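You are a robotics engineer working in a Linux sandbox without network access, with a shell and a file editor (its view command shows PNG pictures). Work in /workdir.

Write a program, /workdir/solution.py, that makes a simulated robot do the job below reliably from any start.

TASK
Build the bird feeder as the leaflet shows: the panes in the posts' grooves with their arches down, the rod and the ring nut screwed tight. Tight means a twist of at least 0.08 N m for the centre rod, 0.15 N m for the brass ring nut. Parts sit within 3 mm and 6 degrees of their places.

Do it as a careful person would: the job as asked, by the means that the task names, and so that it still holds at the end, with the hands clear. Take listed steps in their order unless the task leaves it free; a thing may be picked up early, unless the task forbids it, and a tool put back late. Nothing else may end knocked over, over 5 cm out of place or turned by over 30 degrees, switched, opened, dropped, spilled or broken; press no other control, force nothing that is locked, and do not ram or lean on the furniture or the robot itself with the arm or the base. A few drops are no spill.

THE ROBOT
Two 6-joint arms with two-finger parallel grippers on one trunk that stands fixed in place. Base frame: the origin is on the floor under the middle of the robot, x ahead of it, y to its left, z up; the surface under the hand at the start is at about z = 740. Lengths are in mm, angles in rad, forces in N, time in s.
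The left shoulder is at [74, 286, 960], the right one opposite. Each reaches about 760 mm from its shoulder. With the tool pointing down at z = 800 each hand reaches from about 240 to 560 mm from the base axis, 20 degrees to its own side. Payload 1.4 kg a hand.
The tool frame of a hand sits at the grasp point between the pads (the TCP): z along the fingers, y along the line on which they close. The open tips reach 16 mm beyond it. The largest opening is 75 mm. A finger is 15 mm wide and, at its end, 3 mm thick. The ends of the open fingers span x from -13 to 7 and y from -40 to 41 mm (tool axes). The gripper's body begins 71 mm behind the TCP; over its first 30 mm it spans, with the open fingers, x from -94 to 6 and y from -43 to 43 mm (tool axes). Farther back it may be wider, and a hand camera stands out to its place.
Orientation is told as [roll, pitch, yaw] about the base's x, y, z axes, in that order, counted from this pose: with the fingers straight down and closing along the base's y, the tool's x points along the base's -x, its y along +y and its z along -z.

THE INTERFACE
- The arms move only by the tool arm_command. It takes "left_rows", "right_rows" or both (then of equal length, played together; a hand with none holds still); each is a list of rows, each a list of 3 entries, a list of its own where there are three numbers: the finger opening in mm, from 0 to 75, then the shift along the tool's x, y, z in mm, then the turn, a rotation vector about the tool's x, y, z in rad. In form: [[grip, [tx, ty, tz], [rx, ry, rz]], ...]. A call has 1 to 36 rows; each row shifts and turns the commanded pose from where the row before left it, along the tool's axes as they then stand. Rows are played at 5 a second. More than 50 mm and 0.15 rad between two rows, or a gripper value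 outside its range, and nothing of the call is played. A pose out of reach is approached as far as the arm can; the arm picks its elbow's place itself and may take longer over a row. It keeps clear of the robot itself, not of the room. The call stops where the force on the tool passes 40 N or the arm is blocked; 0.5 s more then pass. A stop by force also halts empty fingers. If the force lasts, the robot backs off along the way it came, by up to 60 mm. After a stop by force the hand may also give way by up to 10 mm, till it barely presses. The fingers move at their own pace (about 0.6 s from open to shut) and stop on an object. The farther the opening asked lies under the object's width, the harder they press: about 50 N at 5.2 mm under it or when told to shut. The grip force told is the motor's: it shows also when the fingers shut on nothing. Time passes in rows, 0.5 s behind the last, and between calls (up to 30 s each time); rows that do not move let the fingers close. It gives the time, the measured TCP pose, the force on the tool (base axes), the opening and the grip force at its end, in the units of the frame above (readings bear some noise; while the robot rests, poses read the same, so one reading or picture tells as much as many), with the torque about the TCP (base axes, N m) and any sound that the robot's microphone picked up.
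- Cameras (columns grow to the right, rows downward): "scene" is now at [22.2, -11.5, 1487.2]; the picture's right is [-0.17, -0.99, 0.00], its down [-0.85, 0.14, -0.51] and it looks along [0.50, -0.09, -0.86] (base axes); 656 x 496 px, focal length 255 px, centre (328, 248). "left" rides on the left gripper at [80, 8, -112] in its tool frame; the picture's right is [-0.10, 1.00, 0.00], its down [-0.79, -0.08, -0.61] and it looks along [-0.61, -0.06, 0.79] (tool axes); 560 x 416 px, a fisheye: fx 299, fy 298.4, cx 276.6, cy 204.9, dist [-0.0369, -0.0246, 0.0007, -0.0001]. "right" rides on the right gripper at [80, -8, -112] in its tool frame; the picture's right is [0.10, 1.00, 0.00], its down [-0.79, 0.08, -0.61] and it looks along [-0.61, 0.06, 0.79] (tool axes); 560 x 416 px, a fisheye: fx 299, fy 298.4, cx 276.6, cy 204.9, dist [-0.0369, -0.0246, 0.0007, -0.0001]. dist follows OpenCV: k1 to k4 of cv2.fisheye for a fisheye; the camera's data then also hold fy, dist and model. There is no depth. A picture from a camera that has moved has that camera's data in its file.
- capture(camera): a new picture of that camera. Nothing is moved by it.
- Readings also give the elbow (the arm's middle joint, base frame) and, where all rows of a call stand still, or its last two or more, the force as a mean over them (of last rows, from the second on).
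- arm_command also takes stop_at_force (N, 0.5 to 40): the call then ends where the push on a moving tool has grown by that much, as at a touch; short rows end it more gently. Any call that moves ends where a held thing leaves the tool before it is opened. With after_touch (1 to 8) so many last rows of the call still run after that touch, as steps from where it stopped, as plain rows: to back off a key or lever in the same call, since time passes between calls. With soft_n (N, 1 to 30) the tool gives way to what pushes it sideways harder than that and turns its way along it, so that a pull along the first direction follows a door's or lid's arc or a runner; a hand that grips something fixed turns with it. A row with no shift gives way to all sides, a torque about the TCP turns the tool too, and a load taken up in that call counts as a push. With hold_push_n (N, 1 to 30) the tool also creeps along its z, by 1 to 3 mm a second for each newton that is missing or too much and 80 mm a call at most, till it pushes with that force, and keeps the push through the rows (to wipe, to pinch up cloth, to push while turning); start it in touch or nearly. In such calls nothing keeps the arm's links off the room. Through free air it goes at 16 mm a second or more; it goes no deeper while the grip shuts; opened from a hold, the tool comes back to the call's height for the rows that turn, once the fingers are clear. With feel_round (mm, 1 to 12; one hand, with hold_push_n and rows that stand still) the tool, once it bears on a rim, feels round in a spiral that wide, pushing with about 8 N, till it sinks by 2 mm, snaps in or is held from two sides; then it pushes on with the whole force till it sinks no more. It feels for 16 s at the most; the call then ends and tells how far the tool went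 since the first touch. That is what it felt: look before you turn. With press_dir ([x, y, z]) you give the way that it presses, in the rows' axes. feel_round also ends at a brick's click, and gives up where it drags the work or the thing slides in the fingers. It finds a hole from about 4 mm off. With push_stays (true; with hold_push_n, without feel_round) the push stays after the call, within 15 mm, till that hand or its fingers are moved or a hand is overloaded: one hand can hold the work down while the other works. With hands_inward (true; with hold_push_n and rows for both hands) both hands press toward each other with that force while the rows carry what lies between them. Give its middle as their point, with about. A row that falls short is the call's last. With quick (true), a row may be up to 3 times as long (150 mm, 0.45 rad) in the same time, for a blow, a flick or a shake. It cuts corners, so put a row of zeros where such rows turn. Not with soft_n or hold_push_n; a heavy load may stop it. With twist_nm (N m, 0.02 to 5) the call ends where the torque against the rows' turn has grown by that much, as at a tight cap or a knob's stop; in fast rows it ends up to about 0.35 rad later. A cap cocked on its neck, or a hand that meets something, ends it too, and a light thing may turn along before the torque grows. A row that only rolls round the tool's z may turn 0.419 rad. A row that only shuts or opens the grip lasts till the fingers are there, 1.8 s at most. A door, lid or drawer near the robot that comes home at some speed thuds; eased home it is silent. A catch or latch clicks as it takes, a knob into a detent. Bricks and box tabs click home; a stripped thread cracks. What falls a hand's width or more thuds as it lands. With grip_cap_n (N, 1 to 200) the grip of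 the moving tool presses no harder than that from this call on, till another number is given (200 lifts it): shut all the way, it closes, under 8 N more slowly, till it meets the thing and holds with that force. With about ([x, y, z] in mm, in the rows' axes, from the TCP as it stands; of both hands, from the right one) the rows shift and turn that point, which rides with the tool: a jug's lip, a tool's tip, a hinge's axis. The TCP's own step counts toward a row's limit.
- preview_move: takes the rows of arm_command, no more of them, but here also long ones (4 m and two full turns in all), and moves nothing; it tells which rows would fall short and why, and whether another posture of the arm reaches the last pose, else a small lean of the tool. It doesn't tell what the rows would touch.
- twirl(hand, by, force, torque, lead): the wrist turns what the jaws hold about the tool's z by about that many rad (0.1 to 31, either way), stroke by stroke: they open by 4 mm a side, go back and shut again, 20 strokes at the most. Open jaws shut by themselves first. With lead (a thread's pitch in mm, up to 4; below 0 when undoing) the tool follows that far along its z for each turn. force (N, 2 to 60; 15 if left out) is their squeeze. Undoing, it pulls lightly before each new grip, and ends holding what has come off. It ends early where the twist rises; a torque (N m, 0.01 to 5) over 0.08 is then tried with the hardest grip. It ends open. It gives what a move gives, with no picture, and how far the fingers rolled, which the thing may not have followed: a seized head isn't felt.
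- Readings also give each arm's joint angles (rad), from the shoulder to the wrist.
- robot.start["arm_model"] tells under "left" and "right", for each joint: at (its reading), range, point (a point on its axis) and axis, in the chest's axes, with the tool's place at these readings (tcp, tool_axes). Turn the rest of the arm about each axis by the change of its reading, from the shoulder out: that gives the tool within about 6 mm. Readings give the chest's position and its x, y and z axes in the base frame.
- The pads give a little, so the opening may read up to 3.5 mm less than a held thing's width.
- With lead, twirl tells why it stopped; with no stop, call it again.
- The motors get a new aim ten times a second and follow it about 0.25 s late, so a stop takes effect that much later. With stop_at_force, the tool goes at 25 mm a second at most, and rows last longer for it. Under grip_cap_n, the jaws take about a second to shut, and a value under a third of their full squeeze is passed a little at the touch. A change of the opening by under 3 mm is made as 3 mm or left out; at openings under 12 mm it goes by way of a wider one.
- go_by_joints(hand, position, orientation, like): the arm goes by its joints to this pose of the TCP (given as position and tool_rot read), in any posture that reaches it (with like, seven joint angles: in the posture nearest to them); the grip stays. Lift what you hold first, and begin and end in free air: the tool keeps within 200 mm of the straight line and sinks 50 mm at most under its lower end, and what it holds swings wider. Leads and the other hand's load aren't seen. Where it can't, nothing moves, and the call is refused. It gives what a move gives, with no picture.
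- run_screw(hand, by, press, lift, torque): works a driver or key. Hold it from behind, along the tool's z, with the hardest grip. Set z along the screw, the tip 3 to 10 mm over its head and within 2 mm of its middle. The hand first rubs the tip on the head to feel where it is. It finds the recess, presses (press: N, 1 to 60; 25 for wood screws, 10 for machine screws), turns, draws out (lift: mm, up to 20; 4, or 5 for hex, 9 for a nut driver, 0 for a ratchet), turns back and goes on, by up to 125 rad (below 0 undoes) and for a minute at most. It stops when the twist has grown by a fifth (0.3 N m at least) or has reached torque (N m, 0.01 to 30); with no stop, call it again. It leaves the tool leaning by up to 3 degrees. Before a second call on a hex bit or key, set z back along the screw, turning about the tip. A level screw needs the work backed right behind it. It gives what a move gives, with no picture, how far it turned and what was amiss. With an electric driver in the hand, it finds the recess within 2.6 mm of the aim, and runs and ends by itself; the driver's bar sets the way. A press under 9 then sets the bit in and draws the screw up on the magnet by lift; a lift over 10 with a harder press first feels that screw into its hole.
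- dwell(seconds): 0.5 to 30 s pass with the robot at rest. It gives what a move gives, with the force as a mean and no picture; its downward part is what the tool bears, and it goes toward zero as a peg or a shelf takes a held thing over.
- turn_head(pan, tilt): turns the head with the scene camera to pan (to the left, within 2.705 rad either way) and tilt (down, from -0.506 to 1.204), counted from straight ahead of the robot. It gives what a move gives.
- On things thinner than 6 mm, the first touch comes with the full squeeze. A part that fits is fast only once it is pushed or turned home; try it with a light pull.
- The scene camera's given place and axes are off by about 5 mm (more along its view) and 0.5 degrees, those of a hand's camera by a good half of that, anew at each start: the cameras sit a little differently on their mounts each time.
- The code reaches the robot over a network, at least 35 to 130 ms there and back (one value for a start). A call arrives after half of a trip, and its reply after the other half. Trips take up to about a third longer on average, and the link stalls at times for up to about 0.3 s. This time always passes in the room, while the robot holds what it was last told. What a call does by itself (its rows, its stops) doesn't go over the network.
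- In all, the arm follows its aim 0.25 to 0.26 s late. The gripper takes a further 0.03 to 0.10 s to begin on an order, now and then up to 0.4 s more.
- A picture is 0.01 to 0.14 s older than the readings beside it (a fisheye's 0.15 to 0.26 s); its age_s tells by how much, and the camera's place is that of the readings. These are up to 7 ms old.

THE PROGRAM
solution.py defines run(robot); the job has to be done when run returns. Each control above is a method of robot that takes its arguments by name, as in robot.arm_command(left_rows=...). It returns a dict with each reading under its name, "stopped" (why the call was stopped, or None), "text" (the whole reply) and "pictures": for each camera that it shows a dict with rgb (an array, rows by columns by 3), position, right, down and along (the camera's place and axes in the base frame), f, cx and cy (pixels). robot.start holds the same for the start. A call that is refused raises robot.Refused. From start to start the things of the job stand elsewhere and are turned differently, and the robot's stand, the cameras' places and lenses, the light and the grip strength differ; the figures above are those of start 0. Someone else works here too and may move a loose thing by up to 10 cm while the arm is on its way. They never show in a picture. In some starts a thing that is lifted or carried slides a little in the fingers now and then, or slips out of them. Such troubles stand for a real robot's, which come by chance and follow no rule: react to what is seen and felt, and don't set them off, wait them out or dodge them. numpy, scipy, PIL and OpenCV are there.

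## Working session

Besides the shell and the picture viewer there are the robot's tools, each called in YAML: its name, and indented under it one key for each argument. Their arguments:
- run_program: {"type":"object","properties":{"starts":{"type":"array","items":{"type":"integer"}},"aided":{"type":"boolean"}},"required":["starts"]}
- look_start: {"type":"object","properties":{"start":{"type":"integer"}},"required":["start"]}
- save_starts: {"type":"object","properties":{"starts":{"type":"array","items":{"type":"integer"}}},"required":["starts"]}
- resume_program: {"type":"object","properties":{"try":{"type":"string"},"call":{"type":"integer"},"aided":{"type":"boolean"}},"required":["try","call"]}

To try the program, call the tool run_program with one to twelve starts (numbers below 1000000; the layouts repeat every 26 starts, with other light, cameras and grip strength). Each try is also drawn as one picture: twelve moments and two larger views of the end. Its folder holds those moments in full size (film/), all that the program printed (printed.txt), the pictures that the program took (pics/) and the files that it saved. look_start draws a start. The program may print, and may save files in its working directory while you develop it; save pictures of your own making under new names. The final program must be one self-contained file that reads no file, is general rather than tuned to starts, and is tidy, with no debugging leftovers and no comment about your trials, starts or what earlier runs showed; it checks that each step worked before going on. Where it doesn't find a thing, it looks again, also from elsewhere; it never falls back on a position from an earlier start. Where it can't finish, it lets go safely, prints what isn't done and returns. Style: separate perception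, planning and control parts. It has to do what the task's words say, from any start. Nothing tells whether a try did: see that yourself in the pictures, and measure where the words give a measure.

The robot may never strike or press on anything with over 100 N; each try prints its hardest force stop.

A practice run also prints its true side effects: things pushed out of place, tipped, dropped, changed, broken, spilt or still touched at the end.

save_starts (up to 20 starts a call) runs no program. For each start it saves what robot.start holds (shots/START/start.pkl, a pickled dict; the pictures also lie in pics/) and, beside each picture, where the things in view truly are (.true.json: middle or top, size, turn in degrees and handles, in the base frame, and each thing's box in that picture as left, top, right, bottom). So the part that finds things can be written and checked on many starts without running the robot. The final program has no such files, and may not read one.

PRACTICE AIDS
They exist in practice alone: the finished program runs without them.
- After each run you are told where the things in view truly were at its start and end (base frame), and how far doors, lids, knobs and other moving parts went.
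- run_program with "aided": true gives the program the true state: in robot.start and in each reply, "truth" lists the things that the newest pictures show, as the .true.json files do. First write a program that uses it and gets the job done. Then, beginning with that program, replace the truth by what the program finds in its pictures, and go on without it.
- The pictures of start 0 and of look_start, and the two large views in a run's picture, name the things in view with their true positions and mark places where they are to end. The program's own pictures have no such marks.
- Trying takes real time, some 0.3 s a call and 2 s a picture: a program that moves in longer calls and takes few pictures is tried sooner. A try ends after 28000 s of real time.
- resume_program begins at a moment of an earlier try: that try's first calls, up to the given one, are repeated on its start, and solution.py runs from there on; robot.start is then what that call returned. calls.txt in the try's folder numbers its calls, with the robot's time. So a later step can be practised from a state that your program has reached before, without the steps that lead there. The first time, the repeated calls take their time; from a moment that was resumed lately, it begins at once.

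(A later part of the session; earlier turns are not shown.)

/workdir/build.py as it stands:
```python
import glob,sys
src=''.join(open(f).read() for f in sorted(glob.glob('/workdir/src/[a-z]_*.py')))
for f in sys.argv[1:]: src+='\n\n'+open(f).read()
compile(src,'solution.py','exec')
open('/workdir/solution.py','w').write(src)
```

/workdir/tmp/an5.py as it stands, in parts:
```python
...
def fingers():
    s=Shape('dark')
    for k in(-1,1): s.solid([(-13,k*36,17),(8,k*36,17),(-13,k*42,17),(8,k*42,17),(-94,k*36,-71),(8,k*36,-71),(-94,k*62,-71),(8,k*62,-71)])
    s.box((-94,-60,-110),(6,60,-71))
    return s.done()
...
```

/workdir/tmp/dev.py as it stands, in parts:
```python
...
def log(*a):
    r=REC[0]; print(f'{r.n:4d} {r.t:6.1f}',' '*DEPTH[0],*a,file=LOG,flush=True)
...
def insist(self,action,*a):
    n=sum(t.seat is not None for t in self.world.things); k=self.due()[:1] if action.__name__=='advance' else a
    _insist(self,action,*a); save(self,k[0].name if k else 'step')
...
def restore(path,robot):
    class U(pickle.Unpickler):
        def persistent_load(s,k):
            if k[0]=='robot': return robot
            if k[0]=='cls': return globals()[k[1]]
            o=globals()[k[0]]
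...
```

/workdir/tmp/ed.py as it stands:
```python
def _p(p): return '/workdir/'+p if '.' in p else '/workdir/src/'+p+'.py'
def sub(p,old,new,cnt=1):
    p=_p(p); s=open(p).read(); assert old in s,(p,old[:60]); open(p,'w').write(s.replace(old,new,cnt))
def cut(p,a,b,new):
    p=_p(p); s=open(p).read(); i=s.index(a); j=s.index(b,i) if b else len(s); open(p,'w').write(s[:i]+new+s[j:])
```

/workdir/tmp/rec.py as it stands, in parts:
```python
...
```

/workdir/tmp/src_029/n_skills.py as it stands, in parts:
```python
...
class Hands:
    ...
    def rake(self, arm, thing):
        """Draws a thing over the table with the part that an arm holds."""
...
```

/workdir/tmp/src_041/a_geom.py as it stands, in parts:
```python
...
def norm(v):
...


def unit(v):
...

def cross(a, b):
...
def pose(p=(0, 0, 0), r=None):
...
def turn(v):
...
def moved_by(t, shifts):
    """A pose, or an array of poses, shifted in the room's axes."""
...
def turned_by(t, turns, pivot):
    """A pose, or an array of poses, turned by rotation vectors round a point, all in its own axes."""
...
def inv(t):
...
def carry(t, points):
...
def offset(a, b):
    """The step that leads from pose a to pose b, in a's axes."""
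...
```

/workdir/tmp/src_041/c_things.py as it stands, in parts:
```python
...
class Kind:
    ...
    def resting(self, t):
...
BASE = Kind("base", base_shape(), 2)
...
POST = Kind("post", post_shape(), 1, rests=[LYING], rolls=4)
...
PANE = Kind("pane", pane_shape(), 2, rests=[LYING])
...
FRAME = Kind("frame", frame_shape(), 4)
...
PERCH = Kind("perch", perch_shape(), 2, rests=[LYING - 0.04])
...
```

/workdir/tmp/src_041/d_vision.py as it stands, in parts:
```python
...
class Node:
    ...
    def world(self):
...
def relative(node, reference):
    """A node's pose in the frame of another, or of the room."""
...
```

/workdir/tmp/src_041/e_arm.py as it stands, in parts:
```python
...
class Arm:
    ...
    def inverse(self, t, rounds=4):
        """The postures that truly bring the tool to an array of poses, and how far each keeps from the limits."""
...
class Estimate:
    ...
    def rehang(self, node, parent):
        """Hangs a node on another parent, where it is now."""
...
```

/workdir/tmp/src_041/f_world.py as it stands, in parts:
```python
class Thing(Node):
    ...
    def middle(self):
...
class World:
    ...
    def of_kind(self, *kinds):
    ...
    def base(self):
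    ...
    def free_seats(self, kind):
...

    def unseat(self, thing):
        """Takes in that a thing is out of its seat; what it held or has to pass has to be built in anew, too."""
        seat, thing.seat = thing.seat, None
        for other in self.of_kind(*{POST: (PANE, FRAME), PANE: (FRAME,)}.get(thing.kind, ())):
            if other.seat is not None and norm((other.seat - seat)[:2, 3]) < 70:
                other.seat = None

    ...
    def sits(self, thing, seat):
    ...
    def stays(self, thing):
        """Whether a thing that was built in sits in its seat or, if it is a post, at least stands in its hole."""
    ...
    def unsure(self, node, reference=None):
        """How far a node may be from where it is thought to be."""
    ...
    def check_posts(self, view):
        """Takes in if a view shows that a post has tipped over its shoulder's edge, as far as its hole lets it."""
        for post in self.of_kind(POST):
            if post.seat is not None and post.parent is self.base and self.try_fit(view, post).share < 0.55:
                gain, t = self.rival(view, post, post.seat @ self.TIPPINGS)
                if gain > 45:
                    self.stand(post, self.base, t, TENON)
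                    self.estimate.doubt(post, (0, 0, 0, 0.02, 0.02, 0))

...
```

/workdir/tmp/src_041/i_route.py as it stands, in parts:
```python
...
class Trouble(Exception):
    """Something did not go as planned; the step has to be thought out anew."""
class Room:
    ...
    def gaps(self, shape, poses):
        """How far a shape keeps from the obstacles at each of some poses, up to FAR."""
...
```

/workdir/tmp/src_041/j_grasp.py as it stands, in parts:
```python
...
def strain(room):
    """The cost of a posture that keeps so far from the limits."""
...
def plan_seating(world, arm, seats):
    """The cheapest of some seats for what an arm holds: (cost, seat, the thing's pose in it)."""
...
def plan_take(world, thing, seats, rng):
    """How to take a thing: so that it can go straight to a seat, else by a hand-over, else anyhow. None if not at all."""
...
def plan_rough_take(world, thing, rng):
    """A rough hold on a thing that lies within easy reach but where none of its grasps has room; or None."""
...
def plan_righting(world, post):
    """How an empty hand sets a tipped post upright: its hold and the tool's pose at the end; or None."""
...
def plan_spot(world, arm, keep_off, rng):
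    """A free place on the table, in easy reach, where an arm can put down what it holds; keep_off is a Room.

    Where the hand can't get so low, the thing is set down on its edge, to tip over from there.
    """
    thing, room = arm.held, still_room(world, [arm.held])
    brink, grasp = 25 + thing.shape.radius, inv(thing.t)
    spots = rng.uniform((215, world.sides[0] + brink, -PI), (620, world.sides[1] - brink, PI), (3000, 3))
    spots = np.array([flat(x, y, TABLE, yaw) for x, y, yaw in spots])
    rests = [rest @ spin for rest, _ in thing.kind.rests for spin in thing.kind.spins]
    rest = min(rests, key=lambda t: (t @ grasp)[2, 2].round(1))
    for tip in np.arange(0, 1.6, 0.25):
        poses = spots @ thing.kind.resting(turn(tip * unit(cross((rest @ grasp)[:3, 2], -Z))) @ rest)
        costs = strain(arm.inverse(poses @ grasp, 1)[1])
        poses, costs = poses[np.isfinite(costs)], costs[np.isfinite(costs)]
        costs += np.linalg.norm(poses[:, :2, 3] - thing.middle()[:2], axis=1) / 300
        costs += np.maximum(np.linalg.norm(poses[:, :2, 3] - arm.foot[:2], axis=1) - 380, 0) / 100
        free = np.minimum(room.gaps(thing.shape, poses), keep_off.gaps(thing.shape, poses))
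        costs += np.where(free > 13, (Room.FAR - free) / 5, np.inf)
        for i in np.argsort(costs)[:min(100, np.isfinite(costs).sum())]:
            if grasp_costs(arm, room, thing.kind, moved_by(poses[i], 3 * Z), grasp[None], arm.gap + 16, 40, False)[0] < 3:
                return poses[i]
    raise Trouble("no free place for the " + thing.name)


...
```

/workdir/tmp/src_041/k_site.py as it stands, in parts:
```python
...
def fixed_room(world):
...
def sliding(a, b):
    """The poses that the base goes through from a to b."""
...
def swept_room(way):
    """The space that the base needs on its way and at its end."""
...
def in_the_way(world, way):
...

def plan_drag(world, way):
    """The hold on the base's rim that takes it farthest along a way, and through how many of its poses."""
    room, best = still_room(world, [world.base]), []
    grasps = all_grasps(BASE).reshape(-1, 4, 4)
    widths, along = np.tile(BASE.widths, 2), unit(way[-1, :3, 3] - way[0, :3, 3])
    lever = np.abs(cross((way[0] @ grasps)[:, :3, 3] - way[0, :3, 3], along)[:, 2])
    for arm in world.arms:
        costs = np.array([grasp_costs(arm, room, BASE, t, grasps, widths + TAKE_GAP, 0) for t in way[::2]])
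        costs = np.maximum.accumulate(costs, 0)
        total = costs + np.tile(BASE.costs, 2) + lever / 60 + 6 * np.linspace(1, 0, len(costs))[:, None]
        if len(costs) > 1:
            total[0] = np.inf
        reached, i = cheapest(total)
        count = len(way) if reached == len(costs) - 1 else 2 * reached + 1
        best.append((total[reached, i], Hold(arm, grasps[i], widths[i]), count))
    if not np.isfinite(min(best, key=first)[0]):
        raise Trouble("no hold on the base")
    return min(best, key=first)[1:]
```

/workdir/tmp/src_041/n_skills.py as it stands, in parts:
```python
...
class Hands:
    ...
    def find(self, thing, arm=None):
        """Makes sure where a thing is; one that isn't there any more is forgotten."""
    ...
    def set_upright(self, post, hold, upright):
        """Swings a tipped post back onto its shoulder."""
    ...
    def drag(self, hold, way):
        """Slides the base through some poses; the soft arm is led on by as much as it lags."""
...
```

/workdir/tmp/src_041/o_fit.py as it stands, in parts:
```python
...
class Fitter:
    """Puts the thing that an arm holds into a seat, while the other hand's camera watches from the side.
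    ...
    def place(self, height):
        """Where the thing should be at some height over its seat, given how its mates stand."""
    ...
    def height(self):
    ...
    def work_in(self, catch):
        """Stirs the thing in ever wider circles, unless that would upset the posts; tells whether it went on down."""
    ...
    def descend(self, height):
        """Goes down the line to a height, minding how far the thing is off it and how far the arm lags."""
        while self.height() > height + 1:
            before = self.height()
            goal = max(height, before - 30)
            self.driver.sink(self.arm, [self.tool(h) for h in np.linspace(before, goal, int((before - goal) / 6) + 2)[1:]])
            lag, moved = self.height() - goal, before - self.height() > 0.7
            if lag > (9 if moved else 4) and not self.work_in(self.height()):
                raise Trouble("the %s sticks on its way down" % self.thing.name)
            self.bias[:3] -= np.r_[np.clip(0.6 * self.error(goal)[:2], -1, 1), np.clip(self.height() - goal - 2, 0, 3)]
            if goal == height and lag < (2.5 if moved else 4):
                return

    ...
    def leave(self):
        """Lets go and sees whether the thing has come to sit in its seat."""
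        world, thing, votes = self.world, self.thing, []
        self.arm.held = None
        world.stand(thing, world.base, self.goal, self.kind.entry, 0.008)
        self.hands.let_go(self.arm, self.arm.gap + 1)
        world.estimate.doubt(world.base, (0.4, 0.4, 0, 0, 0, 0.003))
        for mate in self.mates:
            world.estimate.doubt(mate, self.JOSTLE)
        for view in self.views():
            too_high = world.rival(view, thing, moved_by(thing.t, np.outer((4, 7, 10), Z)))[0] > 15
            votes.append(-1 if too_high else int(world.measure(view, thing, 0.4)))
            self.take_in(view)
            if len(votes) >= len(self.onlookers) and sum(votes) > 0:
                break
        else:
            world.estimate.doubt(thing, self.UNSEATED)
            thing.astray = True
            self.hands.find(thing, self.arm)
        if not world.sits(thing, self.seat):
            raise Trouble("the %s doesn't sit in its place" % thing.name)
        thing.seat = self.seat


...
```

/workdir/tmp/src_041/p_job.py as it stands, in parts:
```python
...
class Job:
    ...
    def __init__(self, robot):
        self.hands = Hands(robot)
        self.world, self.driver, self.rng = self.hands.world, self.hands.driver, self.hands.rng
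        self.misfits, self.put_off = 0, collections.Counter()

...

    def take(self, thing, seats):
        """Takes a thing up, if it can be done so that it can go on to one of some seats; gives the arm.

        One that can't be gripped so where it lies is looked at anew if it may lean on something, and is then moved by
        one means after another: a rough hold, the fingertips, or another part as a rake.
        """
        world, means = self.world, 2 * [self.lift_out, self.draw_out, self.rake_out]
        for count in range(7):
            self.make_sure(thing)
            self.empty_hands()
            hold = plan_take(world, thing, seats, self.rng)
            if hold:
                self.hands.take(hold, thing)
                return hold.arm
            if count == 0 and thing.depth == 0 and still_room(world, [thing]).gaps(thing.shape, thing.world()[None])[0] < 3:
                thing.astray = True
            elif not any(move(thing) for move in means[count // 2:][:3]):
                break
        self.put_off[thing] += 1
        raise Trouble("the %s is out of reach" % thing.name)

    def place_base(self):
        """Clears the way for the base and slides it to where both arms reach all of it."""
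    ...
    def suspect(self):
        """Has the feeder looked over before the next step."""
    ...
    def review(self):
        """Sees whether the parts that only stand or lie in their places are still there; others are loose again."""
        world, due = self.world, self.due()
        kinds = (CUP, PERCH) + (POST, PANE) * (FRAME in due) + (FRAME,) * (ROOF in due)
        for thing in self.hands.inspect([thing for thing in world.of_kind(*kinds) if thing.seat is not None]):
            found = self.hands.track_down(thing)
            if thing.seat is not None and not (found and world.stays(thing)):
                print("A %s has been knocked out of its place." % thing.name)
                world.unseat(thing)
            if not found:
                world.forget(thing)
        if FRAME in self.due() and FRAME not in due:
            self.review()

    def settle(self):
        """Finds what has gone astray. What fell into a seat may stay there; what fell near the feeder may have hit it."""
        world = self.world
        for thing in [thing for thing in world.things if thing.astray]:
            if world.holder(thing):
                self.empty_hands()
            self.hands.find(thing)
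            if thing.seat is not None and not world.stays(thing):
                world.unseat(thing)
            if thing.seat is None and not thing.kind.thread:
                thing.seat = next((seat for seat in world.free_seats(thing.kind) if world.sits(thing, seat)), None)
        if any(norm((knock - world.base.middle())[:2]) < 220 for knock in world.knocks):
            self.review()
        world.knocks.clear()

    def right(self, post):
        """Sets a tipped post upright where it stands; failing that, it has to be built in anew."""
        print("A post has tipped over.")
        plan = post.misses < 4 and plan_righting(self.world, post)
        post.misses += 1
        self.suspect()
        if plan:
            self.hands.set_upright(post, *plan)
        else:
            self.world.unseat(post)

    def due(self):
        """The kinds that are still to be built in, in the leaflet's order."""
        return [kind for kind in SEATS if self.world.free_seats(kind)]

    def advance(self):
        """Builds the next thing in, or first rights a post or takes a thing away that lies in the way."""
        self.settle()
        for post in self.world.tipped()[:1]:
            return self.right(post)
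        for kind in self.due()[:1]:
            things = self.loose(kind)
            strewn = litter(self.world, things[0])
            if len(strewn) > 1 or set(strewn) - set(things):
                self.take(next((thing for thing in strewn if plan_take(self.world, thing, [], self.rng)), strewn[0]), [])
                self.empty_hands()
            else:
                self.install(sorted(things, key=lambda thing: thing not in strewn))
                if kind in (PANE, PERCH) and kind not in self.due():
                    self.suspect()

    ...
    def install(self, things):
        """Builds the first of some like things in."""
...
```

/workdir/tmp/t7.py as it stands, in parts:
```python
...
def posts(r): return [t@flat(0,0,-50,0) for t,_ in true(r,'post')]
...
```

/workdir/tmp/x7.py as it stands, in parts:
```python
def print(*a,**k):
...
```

```bash
cd /workdir/tmp; grep -n "def turned_by" -A8 ../src/a_geom.py; grep -n "def resting" -A8 ../src/c_things.py; cat > e50.py <<'EOF'
from ed import *
sub('f_world','''    def unseat(self, thing):''','''    def build_in(self, thing, seat):
        """Takes a thing to belong to a seat just as it stands, and so to go where the base goes."""
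        thing.seat, thing.depth = seat, thing.kind.entry
        if thing.parent is not self.base:
            self.estimate.rehang(thing, self.base)

    def unseat(self, thing):''')
sub('f_world','''if post.seat is not None and post.parent is self.base and self.try_fit''','''if post.seat is not None and post.parent is self.base and self.try_fit''')
sub('o_fit','''            raise Trouble("the %s doesn't sit in its place" % thing.name)
        thing.seat = self.seat''','''            raise Trouble("the %s doesn't sit in its place" % thing.name)
        world.build_in(thing, self.seat)''')
sub('o_fit','''        """Goes down the line to a height, minding how far the thing is off it and how far the arm lags."""''','''        """Goes down the line to a height, minding how far the thing is off it and how far the arm lags.

        A pane that stops just short of its seat is left there: it may have slid up between the fingers.
        """''')
sub('o_fit','''            if lag > (9 if moved else 4) and not self.work_in(self.height()):''','''            if self.kind is PANE and not moved and self.height() < 10:
                return
            if lag > (9 if moved else 4) and not self.work_in(self.height()):''')
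sub('p_job','''            if thing.seat is not None and not (found and world.stays(thing)):
                print(''','''            if thing.seat is not None and found and world.stays(thing):
                world.build_in(thing, thing.seat)
            elif thing.seat is not None:
                print(''')
sub('p_job','''                thing.seat = next((seat for seat in world.free_seats(thing.kind) if world.sits(thing, seat)), None)
''','''                thing.seat = next((seat for seat in world.free_seats(thing.kind) if world.sits(thing, seat)), None)
            if thing.seat is not None:
                world.build_in(thing, thing.seat)
''')
cut('p_job','    def right(self, post):','    def due(self):','''    def right(self, posts):
        """Sets one of some tipped posts upright where it stands; failing that, one has to be built in anew."""
        print("A post has tipped over.")
        self.suspect()
        for post in sorted(posts, key=lambda post: post.misses):
            plan = post.misses < 4 and plan_righting(self.world, post)
            if plan:
                post.misses += 1
                return self.hands.set_upright(post, *plan)
        self.world.unseat(posts[0])

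''')
sub('p_job','''        for post in self.world.tipped()[:1]:
            return self.right(post)
''','''        if self.world.tipped():
            return self.right(self.world.tipped())
''')
cut('j_grasp','        poses = spots @ thing.kind.resting(turn(tip','        costs += np.where(free > 13','''        tipping = tip * unit(cross((rest @ grasp)[:3, 2], -Z))
        tipped = thing.kind.resting(turn(tipping) @ rest)
        edge = min(carry(tipped, thing.shape.corners), key=lambda corner: corner[2])
        costs = strain(arm.inverse(spots @ tipped @ grasp, 1)[1])
        places, costs = spots[np.isfinite(costs)], costs[np.isfinite(costs)]
        poses, fallen = places @ tipped, places @ turned_by(pose(), -tipping, edge) @ tipped
        costs += np.linalg.norm(poses[:, :2, 3] - thing.middle()[:2], axis=1) / 300
        costs += np.maximum(np.linalg.norm(poses[:, :2, 3] - arm.foot[:2], axis=1) - 380, 0) / 100
        free = np.min([each.gaps(thing.shape, ts) for each in (room, keep_off) for ts in (poses, fallen)], 0)
''')
EOF
python3 e50.py; cd ..; python3 build.py tmp/rec.py tmp/dev.py tmp/x7.py; cd tmp; cat cp.py; cat > h8.py <<'EOF'
from cp import *
job=restore('041_start151/cp0758.pkl'); W=job.world
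th=[t for t in W.of_kind(PERCH) if t.seat is None and t.middle()[2]>770]
print([(t.middle().round(), t.parent and t.parent.name, t.depth) for t in W.of_kind(PERCH)], [a.held and a.held.name for a in W.arms], W.base.t.round(2))
th=th[0]; fr=W.of_kind(FRAME)[0]
print('frame take', plan_take(W,fr,[],job.rng), fr.depth)
print('with', plan_take(W,th,[],job.rng), plan_rough_take(W,th,job.rng))
W.things.remove(fr)
print('without', plan_take(W,th,[],job.rng), plan_rough_take(W,th,job.rng))
W.things.append(fr)
t0=W.base.t.copy(); rel=relative(th,W.base)
for dx,yaw in ((40,0),(80,0),(0,.5),(0,-.5),(0,1.0),(0,-1.0),(40,.5),(40,-.5)):
    W.base.t=moved_by(t0@turn(Z*yaw),dx*X); 
    if th.parent is None: th.t=W.base.t@rel
    print(dx,yaw, plan_take(W,th,[],job.rng), plan_rough_take(W,th,job.rng))
EOF
time OMP_NUM_THREADS=1 python3 h8.py
```

```text
103:def turned_by(t, turns, pivot):
104-    """A pose, or an array of poses, turned by rotation vectors round a point, all in its own axes."""
105-    steps = np.tile(pose(), turns.shape[:-1] + (1, 1))
106-    steps[..., :3, :3] = Rotation.from_rotvec(turns.reshape(-1, 3)).as_matrix().reshape(turns.shape + (3,))
107-    return t @ moved_by(steps, pivot) @ pose(-pivot)
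108-
109-
110-def yaw_of(t):
111-    return math.atan2(t[1, 0], t[0, 0])
214:    def resting(self, t):
215-        return shift(0, 0, -carry(t, self.shape.corners)[:, 2].min()) @ t
216-
217-    def pinch(self, point, closing, way, width, depth, tilts, cost=0.0):
218-        """Adds grasps: the pads close on a point that lies so deep beyond the TCP.
219-
220-        The way in is tilted round the closing line, and the fingertips never reach farther than without a tilt.
221-        At the depth SKIMMING their foremost part is set over the point, and then goes on till it meets what that lies on.
222-        """
from lib import *
import lib,_all
def restore(path):
    class U(pickle.Unpickler):
        def persistent_load(s,k):
            if k[0]=='robot': return None
            if k[0]=='cls': return getattr(_all,k[1])
            o=getattr(_all,k[0])
            return o if len(k)==1 else o.shape if k[1]=='shape' else SEATS[o][k[1]]
    return U(open('/workdir/runs/'+path,'rb')).load()
def views(run,cp,first,pick):
    """yield (call, world, view) for chosen calls with the checkpoint's estimate; first = call number of log entry 0"""
    W=restore(f'{run}/cp{cp:04d}.pkl').world
    for i,(n,kw,r,tag) in enumerate(load(run)):
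        if 'left_position' in r: W.read(r)
        if n=='capture' and i+first in pick: yield i+first,W,W.view(kw['camera'],r['pictures'][kw['camera']])
def zoom(view,things,W,point,half=60,scale=5,marks=True):
    c=view.project(point); x0,y0=np.clip(np.rint(c-half).astype(int),0,view.size-2*half)
    im=cv2.resize(view.rgb[y0:y0+2*half,x0:x0+2*half,::-1].astype(np.uint8),None,fx=scale,fy=scale,interpolation=cv2.INTER_CUBIC)
    for t in things:
        for u in Trace(view,t,W.blinds()).pixels: cv2.circle(im,tuple(np.rint(((u-(x0,y0)+.5)*scale-.5)*16).astype(int)),16,(0,255,0),-1,cv2.LINE_AA,4)
    return np.ascontiguousarray(im[::-1,::-1])
[(array([339., -35., 787.]), 'base', 11.0), (array([282.,  88., 783.]), None, np.int64(4)), (array([ 643., -155.,  745.]), None, 0.0), (array([423.,  76., 787.]), 'base', 11.0)] [None, None] [[  0.02  -1.    -0.   340.34]
 [  1.     0.02  -0.    77.71]
 [  0.    -0.     1.   740.22]
 [  0.     0.     0.     1.  ]]
frame take <_all.Hold object at 0x7f19171b0ad0> 86.0
with None None
without None None
40 0 None <_all.Hold object at 0x7f1902ca91d0>
80 0 <_all.Hold object at 0x7f1902ca91d0> <_all.Hold object at 0x7f1917195cd0>
0 0.5 None <_all.Hold object at 0x7f1917195cd0>
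0 -0.5 None None
0 1.0 <_all.Hold object at 0x7f19174a04d0> <_all.Hold object at 0x7f1902c46030>
0 -1.0 <_all.Hold object at 0x7f1902c46030> <_all.Hold object at 0x7f1902caca50>
40 0.5 <_all.Hold object at 0x7f1902caca50> <_all.Hold object at 0x7f190394bf20>
40 -0.5 <_all.Hold object at 0x7f190394bf20> <_all.Hold object at 0x7f1902c6be70>
real	0m17.186s
user	0m13.833s
sys	0m2.154s
```

```bash
cd /workdir/tmp; cat kr.py; cat x7.py; cat dev.py | head -80; ls ../runs/041_start151/cp* | tail -8; tail -5 ../runs/041_start151/calls.txt | cut -c1-150; grep -n "held thing left" ../runs/041_start151/calls.txt | cut -c1-150
```

```text
"""randomised kinematic harness: kr.py FROM TO STEP"""
from kin import *
R=[None]
_gr=World.grasped
def grasped(s,hold,thing):
    _gr(s,hold,thing)
    if thing.kind is not BASE: thing.t=inv(inv(thing.t)@step(R[0].normal(0,1,6)*(1.0,0,1.0,0,0.03,0)))
World.grasped=grasped
def insist(self,action,*a):
    for i in range(4):
        try: return action(*a)
        except Trouble as e: LOG.append(' [%s@%s]'%(e,'/'.join(f.name for f in traceback.extract_tb(e.__traceback__)[2:] if f.name not in ('g','go','plan_route','lower','close_on')))); last=e
    raise last
Job.insist=insist
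def trial(i,keep=None):
    s=i%26; rng=R[0]=np.random.default_rng(1000+i)
    LOG.clear(); ROWS[0]=0; t0=time.process_time(); job=job_of(s); W=job.world; job.rng=job.hands.rng=np.random.default_rng(i); miss=[k.name for k in missing(W)]
    if keep is not None: keep.append(job)
    loose=[t for t in W.of_kind(*SEATS) if t.parent is None]
    for th in rng.choice(loose,2,replace=False):
        for _ in range(30):
            a=rng.uniform(0,2*PI); t=moved_by(spun(th.t,th.middle(),rng.uniform(-.5,.5)),rng.uniform(40,100)*vec(np.cos(a),np.sin(a),0)); m=carry(t,th.shape.middle)
            if 230<m[0]<750 and W.sides[0]+40<m[1]<W.sides[1]-40 and still_room(W,[th]).gaps(th.shape,t[None])[0]>8: th.t=t; break
    J=rng.uniform(-1,1,3)*(10,7,.06)
    try:
        job.insist(job.place_base); W.base.t=moved_by(W.base.t@turn(Z*J[2]),vec(J[0],J[1],0)); LOG.append(' site%s'%np.r_[W.base.t[:2,3],np.degrees(yaw_of(W.base.t))].round())
        job.due=lambda: [k for k in SEATS if len(W.free_seats(k))>len(SEATS[k])-len(W.of_kind(k))]
        n=0
        while job.due():
            job.insist(job.advance); n+=1
            if n>45: raise Trouble('loops')
        job.clear_hands(); res='OK'
    except Trouble as e: res='FAIL'; LOG.append(' !%s'%e)
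    except Exception: res='CRASH'; traceback.print_exc()
    if res!='OK':
        from top import topview
        cv2.imwrite(f'/tmp/kr{i}.png',topview(W,arms=True,label=str(i)))
    print(i,s,res,miss or '',''.join(LOG),'| sim %d cpu %d'%(ROWS[0]/5,time.process_time()-t0),flush=True)
if __name__=='__main__':
    for i in range(*map(int,sys.argv[1:])): trial(i)
def print(*a,**k):
    import builtins
    if 'file' in k: return builtins.print(*a,**k)
    s=' '.join(map(str,a)); log('SAY',s); builtins.print(s[:90])
def script(job,resumed):
    if not resumed: return job.build()
    while job.due(): job.insist(job.advance)
# ---- development tail: logging, overlays, checkpoints
import traceback,json,sys
LOG=open('dev.txt','w'); DEPTH=[0]; REC=[None]
def log(*a):
    r=REC[0]; print(f'{r.n:4d} {r.t:6.1f}',' '*DEPTH[0],*a,file=LOG,flush=True)
def short(x):
    if isinstance(x,(Arm,Thing,Kind)): return x.name
    if isinstance(x,Hold): return f'{x.arm.name}{x.grasp[:3,3].round()}z{x.grasp[:3,2].round(2)}'
    if isinstance(x,np.ndarray): return str(x[:3,3].round(1)) if x.shape==(4,4) else str(x.round(2)) if x.size<=6 else f'<{len(x)}>'
    if isinstance(x,(float,np.floating)): return f'{x:.2f}'
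    if isinstance(x,(tuple,list)): return '('+','.join(map(short,x))+')'
    if isinstance(x,(int,str,bool,np.bool_,type(None))): return str(x)
    return '.'
def traced(cls,name,after=None):
    f=getattr(cls,name)
    def g(self,*a,**k):
        log(name,*map(short,a)); DEPTH[0]+=1
        try: r=f(self,*a,**k)
        except Trouble as e:
            if not getattr(e,'told',0): log('TROUBLE',e); e.told=1
            raise
        except Exception as e:
            if not getattr(e,'told',0): log('BUG',traceback.format_exc()); print('BUG',repr(e)); e.told=1
            raise
        finally: DEPTH[0]-=1
        if after: after(self,r,*a)
        return r
    g.__name__=name; setattr(cls,name,g)
os.makedirs('dv',exist_ok=True)
def flush_view():
    if not CUR: return
    im,n=CUR.pop(); cv2.imwrite(f'dv/{n:04d}.jpg',im,[cv2.IMWRITE_JPEG_QUALITY,88])
CUR=[]
_look=Driver.look
def look(self,name):
    flush_view(); v=_look(self,name); im=cv2.resize(v.rgb.astype(np.uint8)[:,:,::-1],None,fx=1.5,fy=1.5,interpolation=cv2.INTER_CUBIC); CUR.append((im,REC[0].n)); return v
Driver.look=look
_try=World.try_fit
def try_fit(self,view,thing,extra=0.,start=None):
    r=_try(self,view,thing,extra,start)
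    if REC[0].n and not QUIET:
        old=thing.t; d=r.result[3]; thing.t=old@step(d); tr=Trace(view,thing,self.blinds()); tr.search(2)
        if r.count>(40 if thing.kind.shape.colour=='wood' else 0):
            log(f' fit{"+" if np.ndim(extra) else ""} {thing.name} {"S" if view.node is self.head_camera else "L" if view.node is self.left.camera else "R"} n{r.count} sh{r.share:.2f}/{r.fair:.2f} su{r.surprise:.0f} d{d[:3].round(1)}{(d[3:]*1000).round()}')
        if CUR:
            for u,o in zip(tr.pixels,(np.abs(tr.misfit())<1)&(tr.strength>0)): cv2.circle(CUR[0][0],tuple(np.rint(((u+.5)*1.5-.5)*16).astype(int)),12,((0,255,0) if r.share>.45 else (0,255,255)) if o else (0,0,255),-1,cv2.LINE_AA,4)
        thing.t=old
    return r
World.try_fit=try_fit
QUIET=[]; _rival=World.rival
def rival(self,view,thing,poses):
    QUIET.append(1)
    try: r=_rival(self,view,thing,poses)
    finally: QUIET.pop()
    if r[0]>5: log(' rival',thing.name,round(r[0]),offset(thing.t,r[1]).round(2))
    return r
World.rival=rival
def globs():
    g={}
    for k,v in globals().items():
        if isinstance(v,Kind): g[id(v)]=(k,); g[id(v.shape)]=(k,'shape')
    for k,v in SEATS.items():
        for i,s in enumerate(v): g[id(s)]=(g[id(k)][0],i)
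    return g
def save(job,tag):
    g=globs(); g[id(job.driver.robot)]=('robot',)
    class P(pickle.Pickler):
        def persistent_id(s,o):
            if isinstance(o,type) and o.__module__==Job.__module__: return ('cls',o.__name__)
            return g.get(id(o))
    r=job.driver.reply; job.driver.reply=None
    with open(f'cp{REC[0].n:04d}.pkl','wb') as f: P(f).dump(job)
    job.driver.reply=r; log('CHECKPOINT',tag)
_insist=Job.insist
def insist(self,action,*a):
    n=sum(t.seat is not None for t in self.world.things); k=self.due()[:1] if action.__name__=='advance' else a
    _insist(self,action,*a); save(self,k[0].name if k else 'step')
Job.insist=insist
def upgrade(job):
    W=job.world; W.__dict__.setdefault('refuted',[]); W.plate.shape=plate_shape()
../runs/041_start151/cp0417.pkl
../runs/041_start151/cp0454.pkl
../runs/041_start151/cp0502.pkl
../runs/041_start151/cp0568.pkl
../runs/041_start151/cp0610.pkl
../runs/041_start151/cp0648.pkl
../runs/041_start151/cp0677.pkl
../runs/041_start151/cp0758.pkl
755 1447.3 s arm_command
756 1447.4 s capture
757 1452.7 s arm_command
758 1452.8 s capture
759 1488.2 s arm_command
```

```bash
cd /workdir/tmp; sed -n 80,140p dev.py; cat > e51.py <<'EOF'
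from ed import *
sub('k_site','''def plan_drag(world, way):''','''def plan_shift(world, thing, rng):
    """The poses that the base goes through to where a thing that lies on it can be taken; or None."""
    base, fixed = world.base, fixed_room(world)
    if thing.parent or np.greater(np.abs(carry(inv(base.t), thing.middle())), BASE.shape.high)[:2].any():
        return None
    start, t = base.t, thing.t
    for out, angle in ((45, 0), (80, 0), (45, 0.5), (45, -0.5), (0, 0.5), (0, -0.5), (-35, 0), (0, 1), (0, -1)):
        way = sliding(start, moved_by(start @ turn(Z * angle), out * X))
        if set(in_the_way(world, way)) <= {thing} and fixed.gaps(BASE.shape, way).min() > 5:
            base.t, thing.t = way[-1], way[-1] @ inv(start) @ t
            hold = plan_take(world, thing, [], rng) or plan_rough_take(world, thing, rng)
            base.t, thing.t = start, t
            if hold:
                return way
    return None


def plan_drag(world, way):''')
sub('p_job','''    def take(self, thing, seats):''','''    def shift_feeder(self, thing):
        world, way = self.world, self.put_off[thing] and plan_shift(self.world, thing, self.rng)
        if not np.ndim(way):
            return False
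        (hold, count), lying = plan_drag(world, way), relative(thing, world.base)
        self.shifted = thing.astray = True
        self.hands.drag(hold, way[:count])
        thing.t = world.base.t @ lying
        self.hands.find(world.base, hold.arm)
        return True

    def take(self, thing, seats):''')
sub('p_job','''one means after another: a rough hold, the fingertips, or another part as a rake.''','''one means after another: a rough hold, the fingertips, another part as a rake, or with the base that it lies on.''')
sub('p_job','''            elif not any(move(thing) for move in means[count // 2:][:3]):''','''            elif not any(move(thing) for move in means[count // 2:][:3] + [self.shift_feeder]):''')
sub('p_job','''self.misfits, self.put_off = 0, collections.Counter()''','''self.misfits, self.put_off, self.shifted = 0, collections.Counter(), False''')
sub('p_job','''            else:
                self.install(sorted(''','''            elif self.shifted and not strewn:
                self.place_base()
                self.shifted = False
                self.suspect()
            else:
                self.install(sorted(''')
EOF
python3 e51.py; grep -n "high" ../src/b_shape.py | head -4; grep -n "^BASE" -A6 ../src/c_things.py
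```

```text
    W=job.world; W.__dict__.setdefault('refuted',[]); W.plate.shape=plate_shape()
    for a in W.arms: a.__dict__.setdefault('pinch',a.gap)
    for t in W.things: t.__dict__.setdefault("astray",False); t.__dict__.setdefault("started",False); t.__dict__.setdefault("misses",0)
    W.__dict__.setdefault('knocks',[]); job.__dict__.setdefault('misfits',0); job.__dict__.setdefault('put_off',collections.Counter())
    if W.sides is not None: W.zones[0].shape=zone_shape((300,W.sides[0]-VERGE,TABLE),(1200,-1500,950))
    job.hands.__dict__.setdefault('misses',collections.Counter())
    return job
def restore(path,robot):
    class U(pickle.Unpickler):
        def persistent_load(s,k):
            if k[0]=='robot': return robot
            if k[0]=='cls': return globals()[k[1]]
            o=globals()[k[0]]
            return o if len(k)==1 else o.shape if k[1]=='shape' else SEATS[o][k[1]]
    return U(open(path,'rb')).load()
def st(arm,d): return f'{arm.name} tcp{arm.tool.world()[:3,3].round(1)} gap{arm.gap:.1f}'
def err(s): h=s.height(); e=s.error(h); return f'h {h:.1f} err{e[:2].round(2)}{(e[3:]*1000).round()} bias{s.bias[:3].round(1)}'
for n in 'search find track_down close_on take hand_over draw put_down drag let_go set_upright pull_out'.split(): traced(Hands,n)
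for n in 'approach align probe stir descend run_in_grooves sound leave'.split(): traced(Fitter,n,lambda s,r,*a: log(' ->',short(r),err(s)))
for n in 'start tighten'.split(): traced(Screwer,n)
_stroke=Screwer.stroke
def stroke(self,hold,postures):
    r=_stroke(self,hold,postures); log('stroke',len(postures),'twist',round(r,3),'base yaw',round(yaw_of(self.world.base.t),3),'z',round(self.thing.t[2,3]-self.seat[2,3],1)); return r
Screwer.stroke=stroke
for n in 'begin place_base bring install review advance'.split(): traced(Job,n)
_glide=Driver.glide
def glide(self,arm,goal,*a,**k):
    _glide(self,arm,goal,*a,**k); t=arm.tool.world(); log(' glide off',(t[:3,3]-goal[:3,3]).round(1),(rotvec(t[:3,:3]@goal[:3,:3].T)*1000).round())
Driver.glide=glide
_grip=Driver.grip
def grip(self,arm,*a,**k):
    M=self.reply and self.reply[arm.name+'_moment']; w=arm.tool.world(); _grip(self,arm,*a,**k); log(' grip',short(a),st(arm,self),'F',self.reply[arm.name+'_grip_force'],'M',M and M[2],self.reply[arm.name+'_moment'][2],'spring',round(-rotvec(arm.tool.world()[:3,:3]@w[:3,:3].T)[2]*10,2))
Driver.grip=grip
_likely=likely_poses
def likely_poses(world,shots,thing,rng):
    tr=_likely(world,shots,thing,rng); m,sh,t=tr[0]; r=REC[0]
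    lead=m-max([o for o,_,e in tr if np.greater(thing.kind.apart(t,e),(6,.3)).any()],default=0)
    log(' LIKELY',thing.name,len(shots),'shots share %.2f merit %.0f lead %.0f'%(sh,m,lead),carry(t,thing.shape.middle).round(),t[2,:3].round(2))
    ims=[]
    for s in shots:
        im=s.view.rgb[...,::-1].astype(np.uint8); im=cv2.resize(im,None,fx=1.4,fy=1.4,interpolation=cv2.INTER_CUBIC)
        d=Node(t,None,thing.shape); x=Trace(s.view,d,s.blinds+[d]); x.search(2)
        for u,o in zip(x.pixels,x.hits()): cv2.circle(im,tuple(np.rint(((u+.5)*1.4-.5)*16).astype(int)),12,(0,255,0) if o else (0,0,255),-1,cv2.LINE_AA,4)
        c=(np.clip(np.rint(s.view.project(carry(t,thing.shape.middle))-130).astype(int),0,s.view.size-260)*1.4).astype(int)
        ims.append(im[c[1]:c[1]+363,c[0]:c[0]+363][::-1,::-1])
    ims+=[ims[0]*0]*(-len(ims)%4); cv2.imwrite(f'dv/lost{r.n:04d}.jpg',np.vstack([np.hstack(ims[i:i+4]) for i in range(0,len(ims),4)]))
    return tr
def start_job(robot):
    REC[0]=robot=Recorder(robot)
    if robot.start.get('time',0)>0 or 'arm_model' not in robot.start:
        path,n=[l.split() for l in open('/workdir/tmp/resume.txt') if l.split()[0].split('start')[1]==os.getcwd().split('start')[1].split('_')[0]][0]; robot.n=int(n)
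        return upgrade(restore(f'/workdir/runs/{path}/cp{int(n):04d}.pkl',robot)),True
    return Job(robot),False
def run(robot):
    job,resumed=start_job(robot)
    try: script(job,resumed)
    except Exception:
        s=traceback.format_exc(); log(s); print(s.strip().splitlines()[-1],job.undone()[:1])
        try: save(job,'failed')
        except Exception: pass
    try: _insist(job,job.clear_hands)
44:            low, high = vec(x, y, z - chamfer) + s * half * d, vec(x, y, z) + s * (half + chamfer) * d
46:            self.line(high - half * e, high + half * e, Z, Z - s * d, BRINK, 2.4)
63:    def box(self, low, high, kind=None, pitch=4.0):
64:        self.solid(list(itertools.product(*zip(low, high))))
241:BASE = Kind("base", base_shape(), 2)
242-for along, sign in itertools.product((-55, 0, 55), SIDES):
243-    BASE.pinch((along, 83, 34), sign * Y, -Z, 14, 10, fan(0.9, 0.3), abs(along) / 150)
244-    BASE.pinch((113, 0.6 * along, 34), sign * X, -Z, 14, 10, fan(0.9, 0.3), 0.2 + abs(along) / 150)
245-
246-ROD = Kind("rod", rod_shape(), 0, rests=[LYING])
247-ROD.fits([BASE_STUD], (0.6, 0.6))
```

```bash
cd /workdir/tmp; cat > e52.py <<'EOF'
from ed import *
cut('p_job','    def shift_feeder(self, thing):','    def take(self, thing, seats):','''    def shift_feeder(self, thing):
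        world = self.world
        way = plan_shift(world, thing, self.rng) if self.put_off[thing] else None
        if way is not None:
            (hold, count), lying = plan_drag(world, way), relative(thing, world.base)
            self.shifted = thing.astray = True
            self.hands.drag(hold, way[:count])
            thing.t = world.base.t @ lying
            self.hands.find(world.base, hold.arm)
        return way is not None

''')
sub('tmp/dev.py',"job.__dict__.setdefault('misfits',0);","job.__dict__.setdefault('misfits',0); job.__dict__.setdefault('shifted',False);")
EOF
python3 e52.py; cat > x8.py <<'EOF'
def print(*a,**k):
    import builtins
    if 'file' in k: return builtins.print(*a,**k)
    s=' '.join(map(str,a)); log('SAY',s); builtins.print(s[:90])
def script(job,resumed):
    while PERCH in job.due(): job.insist(job.advance)
    job.settle(); log('BASE',job.world.base.t.round(2), job.shifted)
EOF
cd ..; python3 build.py tmp/rec.py tmp/dev.py tmp/x8.py; cd tmp; cat > h8.py <<'EOF'
from cp import *
import time
job=restore('041_start151/cp0758.pkl'); W=job.world
th=[t for t in W.of_kind(PERCH) if t.seat is None and t.middle()[2]>770][0]
t0=time.time(); way=plan_shift(W,th,job.rng); print(time.time()-t0, None if way is None else (len(way),offset(way[0],way[-1]).round(2)))
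h,c=plan_drag(W,way); print(h.arm.name,h.grasp.round(2),c, job.put_off[th])
# tipped put-down
job=restore('041_start147/cp1051.pkl'); W=job.world
for arm in W.arms:
    if arm.held:
        t0=time.time(); print(arm.held.name, plan_spot(W,arm,swept_room(W.base.t[None]),job.rng).round(2), time.time()-t0)
for p in W.of_kind(POST):
    if p.seat is not None:
        a=p.world(); s0=W.unsure(p,W.base); W.build_in(p,p.seat); print(np.abs(a-p.world()).max().round(6), s0, W.unsure(p,W.base))
for arm in W.arms:
    if arm.held:
        for seat in W.free_seats(PANE):
            cost,s,goal=plan_seating(W,arm,[seat]); f=Fitter(job.hands,arm,s,goal); print(cost,offset(goal,f.place(0)).round(2))
EOF
OMP_NUM_THREADS=1 python3 h8.py; echo "041_start151 758" > resume.txt
```

```text
0.3347206115722656 (6, array([  0.82, -44.99,  -0.01,   0.  ,   0.  ,   0.  ]))
left [[ -0.96   0.    -0.3   58.91]
 [  0.     1.     0.   -83.  ]
 [  0.3    0.    -0.96  44.62]
 [  0.     0.     0.     1.  ]] 6 10
pane [[ -0.9   -0.18  -0.41 352.17]
 [ -0.3   -0.44   0.85 199.58]
 [ -0.33   0.88   0.35 754.62]
 [  0.     0.     0.     1.  ]] 0.45784449577331543
0.0 0.6080724520672111 0.6080724520672227
0.0 0.8146391282034949 0.8146391282034949
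0.0 0.26165011228941476 0.26165011228941476
0.0 0.4556271754791445 0.4556271754791445
0.7363291973579117 [ 0.5  -0.21  0.    0.    0.   -0.  ]
0.7569817572777763 [ 0.18 -0.03  0.    0.    0.    0.  ]
```

resume_program:
  try: "041_start151"
  call: 758

```text
start 151: the program ran to its end; ended at 1785 s after 157 calls; force stops 0; side effects: none; picture: runs/042_start151/film.png
truly, at the start (base frame, mm): feeder base middle [490.0, 94.0, 759.0], turned -90.0 degrees; seed cone middle [500.0, -432.0, 759.0], turned -169.0 degrees; grooved post middle [416.0, -216.0, 806.0], turned 90.0 degrees; feeder pane middle [414.0, -314.0, 793.0], turned -90.0 degrees; green perch middle [696.0, -18.0, 745.0], turned 141.0 degrees; grooved post middle [462.0, -216.0, 806.0], turned 90.0 degrees; feeder pane middle [454.0, -314.0, 793.0], turned -90.0 degrees; green perch middle [330.0, -132.0, 745.0], turned 80.0 degrees; grooved post middle [508.0, -216.0, 806.0], turned 90.0 degrees; feeder pane middle [494.0, -314.0, 793.0], turned -90.0 degrees; green perch middle [275.0, -260.0, 745.0], turned -145.0 degrees; grooved post middle [554.0, -216.0, 806.0], turned 90.0 degrees; feeder pane middle [534.0, -314.0, 793.0], turned -90.0 degrees; green perch middle [638.0, -156.0, 745.0], turned -94.0 degrees; top frame middle [378.0, 312.0, 746.0], turned 10.0 degrees; blue water cup middle [624.0, 167.0, 757.0], turned -15.0 degrees
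truly, at the end (base frame, mm): feeder base middle [341.0, 81.0, 759.0], turned -89.0 degrees; grooved post middle [386.0, 38.0, 815.0], turned 91.0 degrees; feeder pane middle [341.0, 37.0, 814.0], turned -179.0 degrees; grooved post middle [295.0, 126.0, 815.0], turned -89.0 degrees; feeder pane middle [296.0, 81.0, 814.0], turned -89.0 degrees; green perch middle [258.0, 80.0, 786.0], turned 91.0 degrees; grooved post middle [297.0, 36.0, 815.0], turned 1.0 degrees; green perch middle [343.0, -31.0, 786.0], turned -179.0 degrees; feeder pane middle [386.0, 83.0, 814.0], turned 91.0 degrees; green perch middle [338.0, 194.0, 786.0], turned -179.0 degrees; top frame middle [341.0, 81.0, 871.0], turned 91.0 degrees; blue water cup middle [339.0, 164.0, 770.0], turned -100.0 degrees; blue water cup middle [342.0, -2.0, 770.0], turned 84.0 degrees; feeder roof middle [344.0, 514.0, 770.0], turned 119.0 degrees; copper washer middle [613.0, 238.0, 745.0], turned -86.0 degrees; centre rod middle [341.0, 81.0, 858.0], turned -14.0 degrees
calls 915 sim 1785 wait 733 cpu 45
```

```bash
cd /workdir; cat runs/042_start151/printed.txt | cut -c1-200; grep -v " fit\| glide\| rival\| grip" runs/042_start151/dev.txt | cut -c1-150 | head -90
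```

```text
calls 915 sim 1785 wait 733 cpu 45
 758    0.0  advance
 758    0.0   install (perch,perch)
 758    0.0    bring perch ([ 0. 83. 39.])
 758    0.0     drag left[ 59. -83.  45.]z[-0.3   0.   -0.96] <6>
 758    0.0      close_on left[ 59. -83.  45.]z[-0.3   0.   -0.96] base
 770 1479.8      let_go left 14.00
 772 1482.5     find base left
 774 1487.9     find perch
 774 1487.9      track_down perch
 778 1494.4        LIKELY perch 2 shots share 0.77 merit 121 lead 51 [324.  85. 784.] [-0.    0.08 -1.  ]
 784 1505.9        LIKELY perch 5 shots share 0.82 merit 282 lead 49 [326.  85. 783.] [ 0.   -0.15 -0.99]
 784 1505.9     take right[-33. -13.  -2.]z[-0.09  0.57  0.82] perch
 785 1523.0      close_on right[-33. -13.  -2.]z[-0.09  0.57  0.82] perch
 793 1537.3     hand_over right [ 0.08  0.26  1.59  0.93  0.36 -0.48] left[12.  5. 29.]z[ 0.39 -0.46 -0.8 ]
 794 1545.3      close_on left[12.  5. 29.]z[ 0.39 -0.46 -0.8 ] perch
 799 1555.0      let_go right 9.90
 802 1557.7    approach
 805 1569.6     -> None h 39.9 err[-2.66 -2.17][ -1.  26. -14.] bias[0. 0. 0.]
 805 1569.6    descend 28.50
 806 1571.6     -> None h 29.5 err[0.63 1.16][ 4.  0. -6.] bias[-0.4 -0.7  0. ]
 806 1571.6    align 13.50 [0. 0.]
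 812 1582.2     -> None h 14.3 err[0.11 0.66][-1. -1.  1.] bias[ 0.  -0.7 -0.3]
 812 1582.2    check_hold
 812 1582.2     SHOWN perch 0.79
 812 1582.2    probe 11.00
 815 1585.4     -> True h 4.2 err[0.48 0.93][-3.  2. -5.] bias[ 0.  -0.7 -0.3]
 815 1585.4    descend 0.00
 817 1587.4     -> None h 2.6 err[0.14 0.67][-4.  2. -5.] bias[-0.  -1.7 -1.5]
 818 1588.4    leave
 818 1588.4     let_go left 11.90
 821 1590.8     -> None h 0.2 err[ 0.58 -0.17][-2. -3. -6.] bias[-0.  -1.7 -1.5]
 821 1590.8  CHECKPOINT perch
 821 1590.8  advance
 821 1590.8   place_base
 821 1590.8    drag left[-59.  83.  45.]z[ 0.3   0.   -0.96] <7>
 821 1590.8     close_on left[-59.  83.  45.]z[ 0.3   0.   -0.96] base
 833 1609.4     let_go left 14.00
 835 1612.1    find base left
 837 1616.4    drag left[59. 83. 45.]z[-0.3   0.   -0.96] <3>
 837 1616.4     close_on left[59. 83. 45.]z[-0.3   0.   -0.96] base
 846 1632.9     let_go left 14.00
 848 1635.6    find base left
 850 1639.8  CHECKPOINT perch
 850 1639.8  advance
 850 1639.8   review
 850 1639.8    inspect (frame,perch,perch,perch,cup,cup)
 863 1673.6     INSPECT -> ()
 863 1673.6   install (perch)
 863 1673.6    bring perch ([113.  -0.  39.])
 863 1673.6     find perch right
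 865 1677.4     take right[21. 16. 22.]z[-0.46 -0.88 -0.13] perch
 865 1677.4      close_on right[21. 16. 22.]z[-0.46 -0.88 -0.13] perch
 872 1694.7     hand_over right [-0.11  0.44  2.04  0.88  0.53 -0.88] left[-18.  -5.  29.]z[-0.    0.5  -0.87]
 873 1700.2      close_on left[-18.  -5.  29.]z[-0.    0.5  -0.87] perch
 878 1710.5      let_go right 11.60
 881 1712.8    approach
 886 1729.7     -> None h 44.3 err[-2.21 -2.56][  5. -43. -24.] bias[0. 0. 0.]
 886 1729.7    descend 28.50
 887 1731.4     -> None h 28.5 err[-0.29  1.91][ 7.  5. -0.] bias[ 0.2 -1.   0. ]
 887 1731.4    align 13.50 [0. 0.]
 891 1736.6     -> None h 14.1 err[ 0.42 -0.05][-2. -8.  0.] bias[ 1.  -1.6 -1.2]
 891 1736.6    check_hold
 891 1736.6     SHOWN perch 0.88
 891 1736.6    probe 11.00
 894 1740.0     -> True h 4.4 err[ 0.39 -0.19][-3. -9.  0.] bias[ 1.  -1.6 -1.2]
 894 1740.0    descend 0.00
 895 1741.0     -> None h 0.3 err[ 0.27 -0.42][-3. -6.  0.] bias[ 0.9 -1.3 -1.2]
 896 1742.0    leave
 896 1742.0     let_go left 11.90
 900 1744.4     -> None h -0.2 err[-0.01  0.26][ -2.  -7. -14.] bias[ 0.9 -1.3 -1.2]
 900 1744.4  CHECKPOINT perch
 900 1744.4  review
 900 1744.4   inspect (frame,perch,perch,perch,perch,cup,cup)
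 914 1779.0    INSPECT -> ()
 914 1779.0  BASE [[ -0.01  -1.    -0.   339.02]
 [  1.    -0.01  -0.    80.49]
 [  0.    -0.     1.   740.  ]
 [  0.     0.     0.     1.  ]] False
 915 1785.0  SAY calls 915 sim 1785 wait 733 cpu 45
```

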